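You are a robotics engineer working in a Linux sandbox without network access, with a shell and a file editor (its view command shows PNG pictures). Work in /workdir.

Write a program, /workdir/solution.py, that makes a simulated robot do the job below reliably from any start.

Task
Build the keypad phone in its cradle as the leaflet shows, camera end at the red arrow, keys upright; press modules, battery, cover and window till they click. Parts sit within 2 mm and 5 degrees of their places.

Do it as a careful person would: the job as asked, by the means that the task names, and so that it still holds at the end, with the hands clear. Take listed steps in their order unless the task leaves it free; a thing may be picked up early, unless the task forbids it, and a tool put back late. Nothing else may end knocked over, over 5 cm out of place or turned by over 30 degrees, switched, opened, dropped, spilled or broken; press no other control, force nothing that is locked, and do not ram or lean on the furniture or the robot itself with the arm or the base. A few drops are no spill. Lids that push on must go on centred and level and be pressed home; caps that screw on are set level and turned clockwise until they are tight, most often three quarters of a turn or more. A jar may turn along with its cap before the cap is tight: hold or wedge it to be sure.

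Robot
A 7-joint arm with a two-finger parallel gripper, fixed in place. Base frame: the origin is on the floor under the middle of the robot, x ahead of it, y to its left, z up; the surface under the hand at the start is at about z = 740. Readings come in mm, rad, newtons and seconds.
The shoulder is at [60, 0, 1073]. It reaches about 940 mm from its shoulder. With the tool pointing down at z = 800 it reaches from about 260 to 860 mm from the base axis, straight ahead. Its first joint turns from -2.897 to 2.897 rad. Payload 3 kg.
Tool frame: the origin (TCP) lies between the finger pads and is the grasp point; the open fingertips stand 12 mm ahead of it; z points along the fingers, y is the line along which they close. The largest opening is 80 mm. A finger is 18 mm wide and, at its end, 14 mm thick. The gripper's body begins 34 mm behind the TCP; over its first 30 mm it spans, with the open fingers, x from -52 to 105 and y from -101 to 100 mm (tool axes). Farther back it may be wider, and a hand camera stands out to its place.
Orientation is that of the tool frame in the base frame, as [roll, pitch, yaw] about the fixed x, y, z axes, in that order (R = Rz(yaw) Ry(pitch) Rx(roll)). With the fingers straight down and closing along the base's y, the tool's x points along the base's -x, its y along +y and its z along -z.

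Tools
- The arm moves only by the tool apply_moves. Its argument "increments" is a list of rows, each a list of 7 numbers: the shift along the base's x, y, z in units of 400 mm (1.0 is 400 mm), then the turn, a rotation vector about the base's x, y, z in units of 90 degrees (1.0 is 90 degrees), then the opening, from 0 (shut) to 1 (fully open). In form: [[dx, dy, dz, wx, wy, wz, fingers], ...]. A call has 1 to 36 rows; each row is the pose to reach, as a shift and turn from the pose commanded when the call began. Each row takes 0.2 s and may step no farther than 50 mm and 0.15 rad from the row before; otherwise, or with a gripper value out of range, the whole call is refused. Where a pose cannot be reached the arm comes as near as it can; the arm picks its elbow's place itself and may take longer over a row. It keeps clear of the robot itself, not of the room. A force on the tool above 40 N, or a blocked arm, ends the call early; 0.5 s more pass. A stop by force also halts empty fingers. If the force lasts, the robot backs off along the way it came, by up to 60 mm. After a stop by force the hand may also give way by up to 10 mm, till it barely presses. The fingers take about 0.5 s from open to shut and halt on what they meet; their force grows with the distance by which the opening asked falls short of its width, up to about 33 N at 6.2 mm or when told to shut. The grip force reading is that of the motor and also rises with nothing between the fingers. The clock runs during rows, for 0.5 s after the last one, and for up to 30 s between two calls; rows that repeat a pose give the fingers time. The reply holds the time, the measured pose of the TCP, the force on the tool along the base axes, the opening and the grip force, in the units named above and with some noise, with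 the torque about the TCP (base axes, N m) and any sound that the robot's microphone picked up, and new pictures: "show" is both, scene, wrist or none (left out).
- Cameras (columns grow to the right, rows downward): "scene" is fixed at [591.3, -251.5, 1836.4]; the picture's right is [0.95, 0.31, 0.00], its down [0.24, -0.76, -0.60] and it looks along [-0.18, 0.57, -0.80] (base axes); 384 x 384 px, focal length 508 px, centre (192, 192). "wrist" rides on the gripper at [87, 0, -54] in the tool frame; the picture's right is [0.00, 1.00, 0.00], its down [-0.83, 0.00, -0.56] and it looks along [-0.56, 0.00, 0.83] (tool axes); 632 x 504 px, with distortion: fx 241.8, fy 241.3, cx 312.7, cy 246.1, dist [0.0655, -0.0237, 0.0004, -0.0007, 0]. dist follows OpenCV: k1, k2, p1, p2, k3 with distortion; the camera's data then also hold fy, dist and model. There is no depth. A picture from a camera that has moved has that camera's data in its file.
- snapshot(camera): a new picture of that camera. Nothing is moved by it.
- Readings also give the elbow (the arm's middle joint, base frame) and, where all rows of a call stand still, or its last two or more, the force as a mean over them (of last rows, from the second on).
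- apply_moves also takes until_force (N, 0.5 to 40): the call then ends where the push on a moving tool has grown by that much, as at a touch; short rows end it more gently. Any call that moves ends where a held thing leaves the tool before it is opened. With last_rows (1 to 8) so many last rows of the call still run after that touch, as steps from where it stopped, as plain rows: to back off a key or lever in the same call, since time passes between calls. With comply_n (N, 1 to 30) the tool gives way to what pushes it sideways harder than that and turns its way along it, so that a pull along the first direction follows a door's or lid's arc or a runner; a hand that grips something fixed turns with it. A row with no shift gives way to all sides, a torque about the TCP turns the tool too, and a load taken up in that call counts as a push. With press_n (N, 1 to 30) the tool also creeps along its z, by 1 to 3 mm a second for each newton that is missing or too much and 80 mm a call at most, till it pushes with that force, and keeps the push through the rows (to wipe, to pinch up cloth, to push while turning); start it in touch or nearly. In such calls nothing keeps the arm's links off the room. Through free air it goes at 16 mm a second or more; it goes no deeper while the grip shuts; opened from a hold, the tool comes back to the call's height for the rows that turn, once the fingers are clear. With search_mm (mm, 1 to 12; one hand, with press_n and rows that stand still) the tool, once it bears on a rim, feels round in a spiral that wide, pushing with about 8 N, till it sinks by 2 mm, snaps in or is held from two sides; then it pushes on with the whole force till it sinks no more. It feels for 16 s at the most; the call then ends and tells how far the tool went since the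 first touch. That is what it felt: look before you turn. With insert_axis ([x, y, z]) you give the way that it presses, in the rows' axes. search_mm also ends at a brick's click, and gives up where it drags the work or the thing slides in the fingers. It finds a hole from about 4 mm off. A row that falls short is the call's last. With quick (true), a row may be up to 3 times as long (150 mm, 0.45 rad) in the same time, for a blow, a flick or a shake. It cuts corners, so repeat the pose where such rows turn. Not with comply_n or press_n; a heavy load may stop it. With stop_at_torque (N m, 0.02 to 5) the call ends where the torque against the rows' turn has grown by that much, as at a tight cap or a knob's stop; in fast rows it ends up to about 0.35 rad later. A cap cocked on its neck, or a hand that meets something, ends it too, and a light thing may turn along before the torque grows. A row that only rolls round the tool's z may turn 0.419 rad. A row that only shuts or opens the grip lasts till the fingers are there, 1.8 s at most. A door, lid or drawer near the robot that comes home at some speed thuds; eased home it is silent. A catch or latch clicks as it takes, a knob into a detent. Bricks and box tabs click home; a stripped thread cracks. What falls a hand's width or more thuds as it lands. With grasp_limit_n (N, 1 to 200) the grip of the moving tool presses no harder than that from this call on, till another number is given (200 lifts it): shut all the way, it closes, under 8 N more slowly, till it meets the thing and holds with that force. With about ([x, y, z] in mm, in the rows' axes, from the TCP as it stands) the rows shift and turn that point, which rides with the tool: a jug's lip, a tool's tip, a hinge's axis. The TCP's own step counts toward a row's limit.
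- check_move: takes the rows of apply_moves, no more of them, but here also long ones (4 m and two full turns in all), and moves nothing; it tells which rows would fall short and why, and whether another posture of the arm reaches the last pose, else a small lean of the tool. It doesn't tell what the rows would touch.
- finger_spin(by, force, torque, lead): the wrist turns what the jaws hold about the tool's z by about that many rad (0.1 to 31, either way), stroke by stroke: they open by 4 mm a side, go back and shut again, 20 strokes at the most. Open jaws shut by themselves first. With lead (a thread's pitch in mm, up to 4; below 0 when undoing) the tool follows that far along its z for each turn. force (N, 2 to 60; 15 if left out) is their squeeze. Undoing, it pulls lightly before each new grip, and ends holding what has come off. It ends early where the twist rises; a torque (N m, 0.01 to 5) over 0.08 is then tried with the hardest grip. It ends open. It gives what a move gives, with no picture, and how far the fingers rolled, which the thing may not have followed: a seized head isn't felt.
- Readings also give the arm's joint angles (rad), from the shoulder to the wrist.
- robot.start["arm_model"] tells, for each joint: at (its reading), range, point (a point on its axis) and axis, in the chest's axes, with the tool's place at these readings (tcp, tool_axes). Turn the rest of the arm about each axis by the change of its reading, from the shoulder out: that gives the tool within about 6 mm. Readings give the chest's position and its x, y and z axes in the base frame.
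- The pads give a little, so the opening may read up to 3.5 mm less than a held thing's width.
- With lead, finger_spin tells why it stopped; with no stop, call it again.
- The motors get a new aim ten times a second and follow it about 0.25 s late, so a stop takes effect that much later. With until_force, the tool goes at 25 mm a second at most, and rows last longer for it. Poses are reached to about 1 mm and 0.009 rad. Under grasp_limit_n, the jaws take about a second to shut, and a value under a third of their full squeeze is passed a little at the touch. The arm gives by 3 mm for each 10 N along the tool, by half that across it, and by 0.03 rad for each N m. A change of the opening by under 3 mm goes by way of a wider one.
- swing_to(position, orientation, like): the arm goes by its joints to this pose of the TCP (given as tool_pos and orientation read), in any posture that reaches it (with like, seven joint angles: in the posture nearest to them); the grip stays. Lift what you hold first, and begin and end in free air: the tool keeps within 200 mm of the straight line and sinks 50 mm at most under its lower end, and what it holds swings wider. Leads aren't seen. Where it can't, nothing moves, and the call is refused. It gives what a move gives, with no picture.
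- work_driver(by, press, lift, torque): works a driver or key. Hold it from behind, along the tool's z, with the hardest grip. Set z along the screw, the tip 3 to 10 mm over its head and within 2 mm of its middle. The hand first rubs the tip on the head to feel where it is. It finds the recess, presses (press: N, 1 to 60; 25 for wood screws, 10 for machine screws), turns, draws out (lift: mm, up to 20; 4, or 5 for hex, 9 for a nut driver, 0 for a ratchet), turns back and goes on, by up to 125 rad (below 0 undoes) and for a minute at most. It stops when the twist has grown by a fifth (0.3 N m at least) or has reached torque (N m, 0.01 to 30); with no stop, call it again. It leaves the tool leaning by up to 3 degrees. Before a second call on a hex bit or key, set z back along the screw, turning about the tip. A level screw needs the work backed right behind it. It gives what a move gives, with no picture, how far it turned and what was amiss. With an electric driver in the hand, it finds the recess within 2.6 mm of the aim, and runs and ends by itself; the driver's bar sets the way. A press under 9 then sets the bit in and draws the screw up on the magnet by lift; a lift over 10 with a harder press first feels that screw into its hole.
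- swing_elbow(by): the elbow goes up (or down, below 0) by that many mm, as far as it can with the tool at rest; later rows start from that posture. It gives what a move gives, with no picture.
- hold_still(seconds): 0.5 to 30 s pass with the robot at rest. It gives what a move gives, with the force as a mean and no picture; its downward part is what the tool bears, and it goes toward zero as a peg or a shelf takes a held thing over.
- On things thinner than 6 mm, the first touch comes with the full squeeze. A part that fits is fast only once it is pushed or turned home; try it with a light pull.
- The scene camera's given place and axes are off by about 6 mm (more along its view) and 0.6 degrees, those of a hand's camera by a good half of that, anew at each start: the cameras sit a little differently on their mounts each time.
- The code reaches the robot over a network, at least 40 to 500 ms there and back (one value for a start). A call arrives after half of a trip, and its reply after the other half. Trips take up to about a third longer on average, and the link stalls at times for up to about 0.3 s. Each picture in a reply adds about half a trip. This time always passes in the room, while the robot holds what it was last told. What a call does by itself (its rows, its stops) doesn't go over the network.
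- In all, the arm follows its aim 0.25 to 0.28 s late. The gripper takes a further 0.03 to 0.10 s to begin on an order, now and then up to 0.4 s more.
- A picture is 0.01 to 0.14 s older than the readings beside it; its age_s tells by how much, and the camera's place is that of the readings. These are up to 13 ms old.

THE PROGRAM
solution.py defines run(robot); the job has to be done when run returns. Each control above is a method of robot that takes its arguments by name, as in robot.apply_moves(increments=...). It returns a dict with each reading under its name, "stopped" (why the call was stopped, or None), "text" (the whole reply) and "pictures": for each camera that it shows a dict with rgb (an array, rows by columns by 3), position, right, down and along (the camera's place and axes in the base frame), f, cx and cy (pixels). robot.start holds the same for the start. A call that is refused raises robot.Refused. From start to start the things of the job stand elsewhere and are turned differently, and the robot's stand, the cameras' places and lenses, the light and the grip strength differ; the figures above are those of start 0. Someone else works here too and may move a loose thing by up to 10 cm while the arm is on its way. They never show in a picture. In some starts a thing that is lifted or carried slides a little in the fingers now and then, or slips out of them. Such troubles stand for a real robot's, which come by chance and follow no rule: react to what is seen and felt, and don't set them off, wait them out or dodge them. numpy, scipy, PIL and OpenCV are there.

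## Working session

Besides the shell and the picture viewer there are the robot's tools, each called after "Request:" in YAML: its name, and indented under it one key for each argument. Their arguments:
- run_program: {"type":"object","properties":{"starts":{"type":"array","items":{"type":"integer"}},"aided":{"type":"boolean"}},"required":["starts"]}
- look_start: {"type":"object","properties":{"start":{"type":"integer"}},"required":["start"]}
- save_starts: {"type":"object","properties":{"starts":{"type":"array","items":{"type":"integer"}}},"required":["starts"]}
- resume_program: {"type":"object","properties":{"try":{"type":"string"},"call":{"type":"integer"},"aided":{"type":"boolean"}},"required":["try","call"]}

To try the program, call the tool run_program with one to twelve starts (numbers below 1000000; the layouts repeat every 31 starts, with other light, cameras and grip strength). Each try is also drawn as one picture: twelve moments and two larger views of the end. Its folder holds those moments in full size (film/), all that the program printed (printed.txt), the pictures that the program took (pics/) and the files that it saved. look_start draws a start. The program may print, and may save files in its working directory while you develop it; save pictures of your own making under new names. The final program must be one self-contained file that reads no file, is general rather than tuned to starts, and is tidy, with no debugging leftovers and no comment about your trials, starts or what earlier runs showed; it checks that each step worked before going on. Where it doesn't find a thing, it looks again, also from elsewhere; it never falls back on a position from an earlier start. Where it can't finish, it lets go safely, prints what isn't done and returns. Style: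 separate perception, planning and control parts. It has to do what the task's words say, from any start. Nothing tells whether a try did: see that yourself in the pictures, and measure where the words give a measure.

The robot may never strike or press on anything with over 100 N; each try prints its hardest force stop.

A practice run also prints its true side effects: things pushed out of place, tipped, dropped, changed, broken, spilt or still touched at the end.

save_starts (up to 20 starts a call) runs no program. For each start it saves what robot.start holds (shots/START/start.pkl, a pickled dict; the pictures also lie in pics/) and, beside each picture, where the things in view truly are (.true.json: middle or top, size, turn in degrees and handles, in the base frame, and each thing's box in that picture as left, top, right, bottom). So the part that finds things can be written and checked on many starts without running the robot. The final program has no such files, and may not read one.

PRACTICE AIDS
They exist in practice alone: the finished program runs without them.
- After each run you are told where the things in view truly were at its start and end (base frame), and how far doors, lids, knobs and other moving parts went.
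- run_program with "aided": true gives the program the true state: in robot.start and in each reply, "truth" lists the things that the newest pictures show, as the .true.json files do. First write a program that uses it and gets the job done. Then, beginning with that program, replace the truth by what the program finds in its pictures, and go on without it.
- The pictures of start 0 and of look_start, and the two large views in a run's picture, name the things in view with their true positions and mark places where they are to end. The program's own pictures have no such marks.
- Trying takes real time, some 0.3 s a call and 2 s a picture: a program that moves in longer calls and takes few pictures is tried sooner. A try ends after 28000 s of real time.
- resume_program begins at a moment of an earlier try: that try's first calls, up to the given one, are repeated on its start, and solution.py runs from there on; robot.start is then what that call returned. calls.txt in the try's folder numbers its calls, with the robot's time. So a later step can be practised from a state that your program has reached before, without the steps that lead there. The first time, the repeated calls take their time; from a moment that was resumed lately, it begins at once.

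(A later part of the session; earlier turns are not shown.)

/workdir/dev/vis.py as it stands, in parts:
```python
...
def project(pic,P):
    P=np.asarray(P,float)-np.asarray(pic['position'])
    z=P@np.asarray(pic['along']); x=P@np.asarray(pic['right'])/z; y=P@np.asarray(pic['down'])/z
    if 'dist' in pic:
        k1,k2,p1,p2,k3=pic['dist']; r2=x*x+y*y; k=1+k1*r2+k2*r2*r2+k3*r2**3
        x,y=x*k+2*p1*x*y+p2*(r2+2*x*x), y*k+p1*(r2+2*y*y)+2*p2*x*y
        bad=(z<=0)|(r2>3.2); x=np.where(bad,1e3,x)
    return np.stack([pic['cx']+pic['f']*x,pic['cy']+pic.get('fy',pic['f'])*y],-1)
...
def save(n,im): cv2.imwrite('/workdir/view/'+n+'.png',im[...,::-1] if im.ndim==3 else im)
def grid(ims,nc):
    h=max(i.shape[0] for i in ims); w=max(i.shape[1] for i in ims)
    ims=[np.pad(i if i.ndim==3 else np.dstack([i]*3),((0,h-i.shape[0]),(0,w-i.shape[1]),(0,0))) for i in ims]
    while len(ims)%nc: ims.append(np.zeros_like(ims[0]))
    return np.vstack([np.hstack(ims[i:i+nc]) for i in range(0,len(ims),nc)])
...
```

Request:
run_program:
  starts: [10,0,4,7,18,29]
  aided: true

```text
start 10: the program ran to its end; ended at 142 s after 88 calls; force stops 0; side effects: none; picture: runs/010_start10/film.png
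truly, at the start (base frame, mm): back shell middle [360.0, 578.0, 751.0], turned -46.0 degrees; main board middle [283.0, 657.0, 756.0], turned -46.0 degrees; number keypad middle [401.0, 321.0, 758.0], turned -54.0 degrees; call keypad middle [456.0, 244.0, 758.0], turned -54.0 degrees; charging port middle [171.0, 499.0, 756.0], turned -46.0 degrees; flat battery middle [245.0, 466.0, 757.0], turned -46.0 degrees; vibration motor middle [122.0, 550.0, 756.0], turned -46.0 degrees; loudspeaker middle [214.0, 541.0, 756.0], turned -46.0 degrees; square camera middle [165.0, 591.0, 756.0], turned -46.0 degrees; display middle [512.0, 303.0, 757.0], turned -54.0 degrees; earpiece middle [550.0, 250.0, 757.0], turned -54.0 degrees; front cover middle [488.0, 395.0, 750.0], turned 112.0 degrees; screen window middle [605.0, 345.0, 755.0], turned -54.0 degrees; parts board middle [259.0, 574.0, 747.0], turned -46.0 degrees; parts board middle [517.0, 322.0, 747.0], turned -54.0 degrees; leaflet middle [640.0, 613.0, 873.0], turned -47.0 degrees
truly, at the end (base frame, mm): back shell middle [360.0, 578.0, 751.0], turned -46.0 degrees; main board middle [283.0, 657.0, 756.0], turned -46.0 degrees; number keypad middle [401.0, 321.0, 758.0], turned -54.0 degrees; call keypad middle [456.0, 244.0, 758.0], turned -54.0 degrees; charging port middle [171.0, 499.0, 756.0], turned -46.0 degrees; flat battery middle [245.0, 466.0, 757.0], turned -46.0 degrees; vibration motor middle [122.0, 550.0, 756.0], turned -46.0 degrees; loudspeaker middle [214.0, 541.0, 756.0], turned -46.0 degrees; square camera middle [165.0, 591.0, 756.0], turned -46.0 degrees; display middle [512.0, 303.0, 757.0], turned -54.0 degrees; front cover middle [488.0, 395.0, 750.0], turned 112.0 degrees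; screen window middle [605.0, 345.0, 755.0], turned -54.0 degrees; parts board middle [259.0, 574.0, 747.0], turned -46.0 degrees; black plug middle [158.0, 807.0, 744.0], turned -45.0 degrees; black audio lead middle [52.0, 731.0, 742.0]; leaflet middle [640.0, 613.0, 873.0], turned -47.0 degrees
37 164.5091872215271

start 0: the program ran to its end; ended at 137 s after 88 calls; force stops 0; side effects: none; picture: runs/010_start0/film.png
truly, at the start (base frame, mm): back shell middle [387.0, 632.0, 751.0], turned -57.0 degrees; main board middle [327.0, 724.0, 756.0], turned -57.0 degrees; number keypad middle [428.0, 326.0, 758.0], turned -40.0 degrees; call keypad middle [501.0, 265.0, 758.0], turned -40.0 degrees; charging port middle [186.0, 592.0, 756.0], turned -57.0 degrees; flat battery middle [252.0, 545.0, 757.0], turned -57.0 degrees; loudspeaker middle [237.0, 624.0, 756.0], turned -57.0 degrees; square camera middle [199.0, 683.0, 756.0], turned -57.0 degrees; display middle [541.0, 336.0, 757.0], turned -40.0 degrees; earpiece middle [591.0, 294.0, 757.0], turned -40.0 degrees; front cover middle [510.0, 449.0, 750.0], turned -58.0 degrees; screen window middle [620.0, 400.0, 755.0], turned -40.0 degrees; parts board middle [287.0, 647.0, 747.0], turned -57.0 degrees; parts board middle [540.0, 356.0, 747.0], turned -40.0 degrees
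truly, at the end (base frame, mm): back shell middle [387.0, 632.0, 751.0], turned -57.0 degrees; main board middle [327.0, 724.0, 756.0], turned -57.0 degrees; number keypad middle [428.0, 326.0, 758.0], turned -40.0 degrees; call keypad middle [501.0, 265.0, 758.0], turned -40.0 degrees; flat battery middle [252.0, 545.0, 757.0], turned -57.0 degrees; loudspeaker middle [237.0, 624.0, 756.0], turned -57.0 degrees; display middle [541.0, 336.0, 757.0], turned -40.0 degrees; front cover middle [510.0, 449.0, 750.0], turned -58.0 degrees; screen window middle [620.0, 400.0, 755.0], turned -40.0 degrees; parts board middle [287.0, 647.0, 747.0], turned -57.0 degrees; black plug middle [193.0, 842.0, 744.0], turned -45.0 degrees; leaflet middle [663.0, 692.0, 873.0], turned -44.0 degrees; yellow phone middle [168.0, 1050.0, 775.0], turned -45.0 degrees; parts board middle [540.0, 356.0, 747.0], turned -40.0 degrees; black audio lead middle [-43.0, 896.0, 742.0]; blue phone middle [107.0, 1111.0, 775.0], turned -45.0 degrees
37 156.9558300971985

start 4: the program ran to its end; ended at 133 s after 88 calls; force stops 0; side effects: none; picture: runs/010_start4/film.png
truly, at the start (base frame, mm): back shell middle [257.0, 806.0, 750.0], turned -34.0 degrees; main board middle [309.0, 740.0, 756.0], turned -41.0 degrees; number keypad middle [415.0, 353.0, 758.0], turned -50.0 degrees; call keypad middle [476.0, 280.0, 758.0], turned -50.0 degrees; charging port middle [212.0, 573.0, 756.0], turned -41.0 degrees; flat battery middle [288.0, 547.0, 757.0], turned -41.0 degrees; loudspeaker middle [251.0, 618.0, 756.0], turned -41.0 degrees; display middle [528.0, 343.0, 757.0], turned -50.0 degrees; earpiece middle [569.0, 293.0, 757.0], turned -50.0 degrees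; front cover middle [540.0, 504.0, 749.0], turned 134.0 degrees; screen window middle [617.0, 391.0, 755.0], turned -50.0 degrees; parts board middle [531.0, 362.0, 747.0], turned -50.0 degrees; parts board middle [293.0, 655.0, 747.0], turned -41.0 degrees
truly, at the end (base frame, mm): back shell middle [257.0, 806.0, 750.0], turned -34.0 degrees; main board middle [309.0, 740.0, 756.0], turned -41.0 degrees; number keypad middle [415.0, 353.0, 758.0], turned -50.0 degrees; call keypad middle [476.0, 280.0, 758.0], turned -50.0 degrees; charging port middle [212.0, 573.0, 756.0], turned -41.0 degrees; flat battery middle [288.0, 547.0, 757.0], turned -41.0 degrees; loudspeaker middle [251.0, 618.0, 756.0], turned -41.0 degrees; display middle [528.0, 343.0, 757.0], turned -50.0 degrees; front cover middle [540.0, 504.0, 749.0], turned 134.0 degrees; parts board middle [293.0, 655.0, 747.0], turned -41.0 degrees; black plug middle [193.0, 842.0, 744.0], turned -45.0 degrees; black plug middle [163.0, 872.0, 744.0], turned -45.0 degrees; black audio lead middle [87.0, 766.0, 742.0]; black plug middle [128.0, 907.0, 744.0], turned -45.0 degrees; black plug middle [98.0, 937.0, 744.0], turned -45.0 degrees; black audio lead middle [22.0, 831.0, 742.0]
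truly, parts that move: light switch rocker turns from -7 (shut) to 7 (open) degrees: 7 at the start, 7 to 7 on the way, 7 at the end
STOP None ['out of reach, approached as far as the arm can: row 8 (row 8: the arm is stretched; short by 9.0 mm and 0.035 rad)']
STOP None ['out of reach, approached as far as the arm can: row 1 (row 1: the arm is stretched; short by 5.0 mm and 0.07 rad)']
STOP None ['out of reach, approached as far as the arm can: row 12 (row 12: the arm is stretched; short by 9.0 mm and 0.07 rad)']
37 154.45632815361023

start 7: the program ran to its end; ended at 128 s after 88 calls; force stops 0; side effects: none; picture: runs/010_start7/film.png
truly, at the start (base frame, mm): back shell middle [415.0, 623.0, 751.0], turned 123.0 degrees; main board middle [335.0, 674.0, 756.0], turned -49.0 degrees; number keypad middle [492.0, 313.0, 758.0], turned -44.0 degrees; call keypad middle [560.0, 247.0, 758.0], turned -44.0 degrees; charging port middle [214.0, 524.0, 756.0], turned -49.0 degrees; flat battery middle [286.0, 486.0, 757.0], turned -49.0 degrees; vibration motor middle [169.0, 577.0, 756.0], turned -49.0 degrees; loudspeaker middle [260.0, 563.0, 756.0], turned -49.0 degrees; square camera middle [214.0, 616.0, 756.0], turned -49.0 degrees; display middle [605.0, 316.0, 757.0], turned -44.0 degrees; earpiece middle [652.0, 271.0, 757.0], turned -44.0 degrees; front cover middle [609.0, 436.0, 750.0], turned -44.0 degrees; screen window middle [688.0, 374.0, 755.0], turned -44.0 degrees; parts board middle [606.0, 336.0, 747.0], turned -44.0 degrees
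truly, at the end (base frame, mm): back shell middle [415.0, 623.0, 751.0], turned 123.0 degrees; main board middle [335.0, 674.0, 756.0], turned -49.0 degrees; number keypad middle [492.0, 313.0, 758.0], turned -44.0 degrees; call keypad middle [560.0, 247.0, 758.0], turned -44.0 degrees; charging port middle [214.0, 524.0, 756.0], turned -49.0 degrees; flat battery middle [286.0, 486.0, 757.0], turned -49.0 degrees; vibration motor middle [169.0, 577.0, 756.0], turned -49.0 degrees; loudspeaker middle [260.0, 563.0, 756.0], turned -49.0 degrees; square camera middle [214.0, 616.0, 756.0], turned -49.0 degrees; display middle [605.0, 316.0, 757.0], turned -44.0 degrees; front cover middle [609.0, 436.0, 750.0], turned -44.0 degrees; parts board middle [307.0, 593.0, 747.0], turned -49.0 degrees; black plug middle [228.0, 807.0, 744.0], turned -45.0 degrees; black plug middle [199.0, 837.0, 744.0], turned -45.0 degrees; black audio lead middle [123.0, 731.0, 742.0]; black plug middle [163.0, 872.0, 744.0], turned -45.0 degrees
truly, parts that move: light switch rocker turns from -7 (shut) to 7 (open) degrees: 7 at the start, 7 to 7 on the way, 7 at the end
37 156.86489248275757

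start 18: the program ran to its end; ended at 131 s after 88 calls; force stops 0; side effects: none; picture: runs/010_start18/film.png
truly, at the start (base frame, mm): back shell middle [430.0, 571.0, 751.0], turned -136.0 degrees; main board middle [421.0, 697.0, 756.0], turned -49.0 degrees; number keypad middle [537.0, 342.0, 758.0], turned -55.0 degrees; call keypad middle [591.0, 264.0, 758.0], turned -55.0 degrees; flat battery middle [373.0, 509.0, 757.0], turned -49.0 degrees; loudspeaker middle [346.0, 585.0, 756.0], turned -49.0 degrees; display middle [648.0, 322.0, 757.0], turned -55.0 degrees; earpiece middle [686.0, 269.0, 757.0], turned -55.0 degrees; front cover middle [676.0, 440.0, 750.0], turned -55.0 degrees; screen window middle [742.0, 363.0, 755.0], turned -55.0 degrees
truly, at the end (base frame, mm): back shell middle [430.0, 571.0, 751.0], turned -136.0 degrees; main board middle [421.0, 697.0, 756.0], turned -49.0 degrees; number keypad middle [537.0, 342.0, 758.0], turned -55.0 degrees; call keypad middle [591.0, 264.0, 758.0], turned -55.0 degrees; flat battery middle [373.0, 509.0, 757.0], turned -49.0 degrees; loudspeaker middle [346.0, 585.0, 756.0], turned -49.0 degrees; display middle [648.0, 322.0, 757.0], turned -55.0 degrees; earpiece middle [686.0, 269.0, 757.0], turned -55.0 degrees; front cover middle [676.0, 440.0, 750.0], turned -55.0 degrees; screen window middle [742.0, 363.0, 755.0], turned -55.0 degrees; parts board middle [393.0, 616.0, 747.0], turned -49.0 degrees; black plug middle [299.0, 807.0, 744.0], turned -45.0 degrees; black plug middle [269.0, 837.0, 744.0], turned -45.0 degrees; black audio lead middle [193.0, 731.0, 742.0]; black audio lead middle [128.0, 796.0, 742.0]; yellow phone middle [273.0, 1015.0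, 775.0], turned -45.0 degrees
STOP None ['out of reach, approached as far as the arm can: row 2 (row 2: the arm is stretched; short by 8.0 mm and 0.017 rad)']
STOP None ['out of reach, approached as far as the arm can: row 11 (row 11: the arm is stretched; short by 4.0 mm and 0.017 rad)']
37 159.85772681236267

start 29: the program ran to its end; ended at 125 s after 88 calls; force stops 0; side effects: none; picture: runs/010_start29/film.png
truly, at the start (base frame, mm): back shell middle [226.0, 805.0, 750.0], turned -60.0 degrees; main board middle [253.0, 719.0, 756.0], turned -48.0 degrees; number keypad middle [373.0, 345.0, 758.0], turned -47.0 degrees; call keypad middle [438.0, 276.0, 758.0], turned -47.0 degrees; charging port middle [135.0, 567.0, 756.0], turned -48.0 degrees; flat battery middle [207.0, 531.0, 757.0], turned -48.0 degrees; loudspeaker middle [180.0, 607.0, 756.0], turned -48.0 degrees; display middle [486.0, 342.0, 757.0], turned -47.0 degrees; earpiece middle [531.0, 295.0, 757.0], turned -47.0 degrees; front cover middle [494.0, 500.0, 749.0], turned -36.0 degrees; screen window middle [572.0, 397.0, 755.0], turned -47.0 degrees; parts board middle [488.0, 362.0, 747.0], turned -47.0 degrees; parts board middle [226.0, 637.0, 747.0], turned -48.0 degrees; leaflet middle [533.0, 764.0, 873.0], turned -44.0 degrees
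truly, at the end (base frame, mm): back shell middle [226.0, 805.0, 750.0], turned -60.0 degrees; main board middle [253.0, 719.0, 756.0], turned -48.0 degrees; number keypad middle [373.0, 345.0, 758.0], turned -47.0 degrees; call keypad middle [438.0, 276.0, 758.0], turned -47.0 degrees; charging port middle [135.0, 567.0, 756.0], turned -48.0 degrees; flat battery middle [207.0, 531.0, 757.0], turned -48.0 degrees; loudspeaker middle [180.0, 607.0, 756.0], turned -48.0 degrees; display middle [486.0, 342.0, 757.0], turned -47.0 degrees; parts board middle [226.0, 637.0, 747.0], turned -48.0 degrees; black plug middle [122.0, 842.0, 744.0], turned -45.0 degrees; black plug middle [93.0, 872.0, 744.0], turned -45.0 degrees; leaflet middle [533.0, 764.0, 873.0], turned -44.0 degrees; black audio lead middle [17.0, 766.0, 742.0]; black plug middle [57.0, 907.0, 744.0], turned -45.0 degrees; black plug middle [28.0, 937.0, 744.0], turned -45.0 degrees; black audio lead middle [-48.0, 831.0, 742.0]
truly, parts that move: light switch rocker turns from -7 (shut) to 7 (open) degrees: 7 at the start, 7 to 7 on the way, 7 at the end
STOP None ['out of reach, approached as far as the arm can: row 12 (row 12: the arm is stretched; short by 21.0 mm and 0.122 rad)']
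STOP None ['out of reach, approached as far as the arm can: row 1 (row 1: the arm is stretched; short by 6.0 mm and 0.07 rad)']
37 149.24097847938538
```

```bash
cd /workdir && cat >> dev/vis.py <<'E'
def load(run):
    d=pickle.load(open(f'/workdir/runs/{run}/out.pkl','rb'))
    for s in d['shots']: s['pic']['rgb']=cv2.imdecode(s['pic']['rgb'],1)
    return d
E
python3 - <<'E'
import sys; sys.path.insert(0,'/workdir/dev')
from vis import *
ims=[]
for run in ['010_start0','010_start7','010_start18']:
    d=load(run)
    for k in (0,1):
      for n in ['screen window','earpiece','display','call keypad','flat battery','loudspeaker','charging port','vibration motor','square camera']:
        s=[s for s in d['shots'] if s['tag']==n][k]
        q=project(s['pic'],np.array(d['truth'][n]['centre'])).round().astype(int)
        h=70 if n in('screen window','display','call keypad','flat battery') else 40
        im=s['pic']['rgb'][max(0,q[1]-h):q[1]+h,q[0]-h:q[0]+h]
        ims.append(cv2.resize(im,(210,210),interpolation=cv2.INTER_CUBIC))
save('a',grid(ims,9))
d=load('010_start4'); e=load('010_start18')
save('b',grid([s['pic']['rgb'] for s in d['shots'][:4]+e['shots'][:2]],3))
E
```

```text
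(no output)
```

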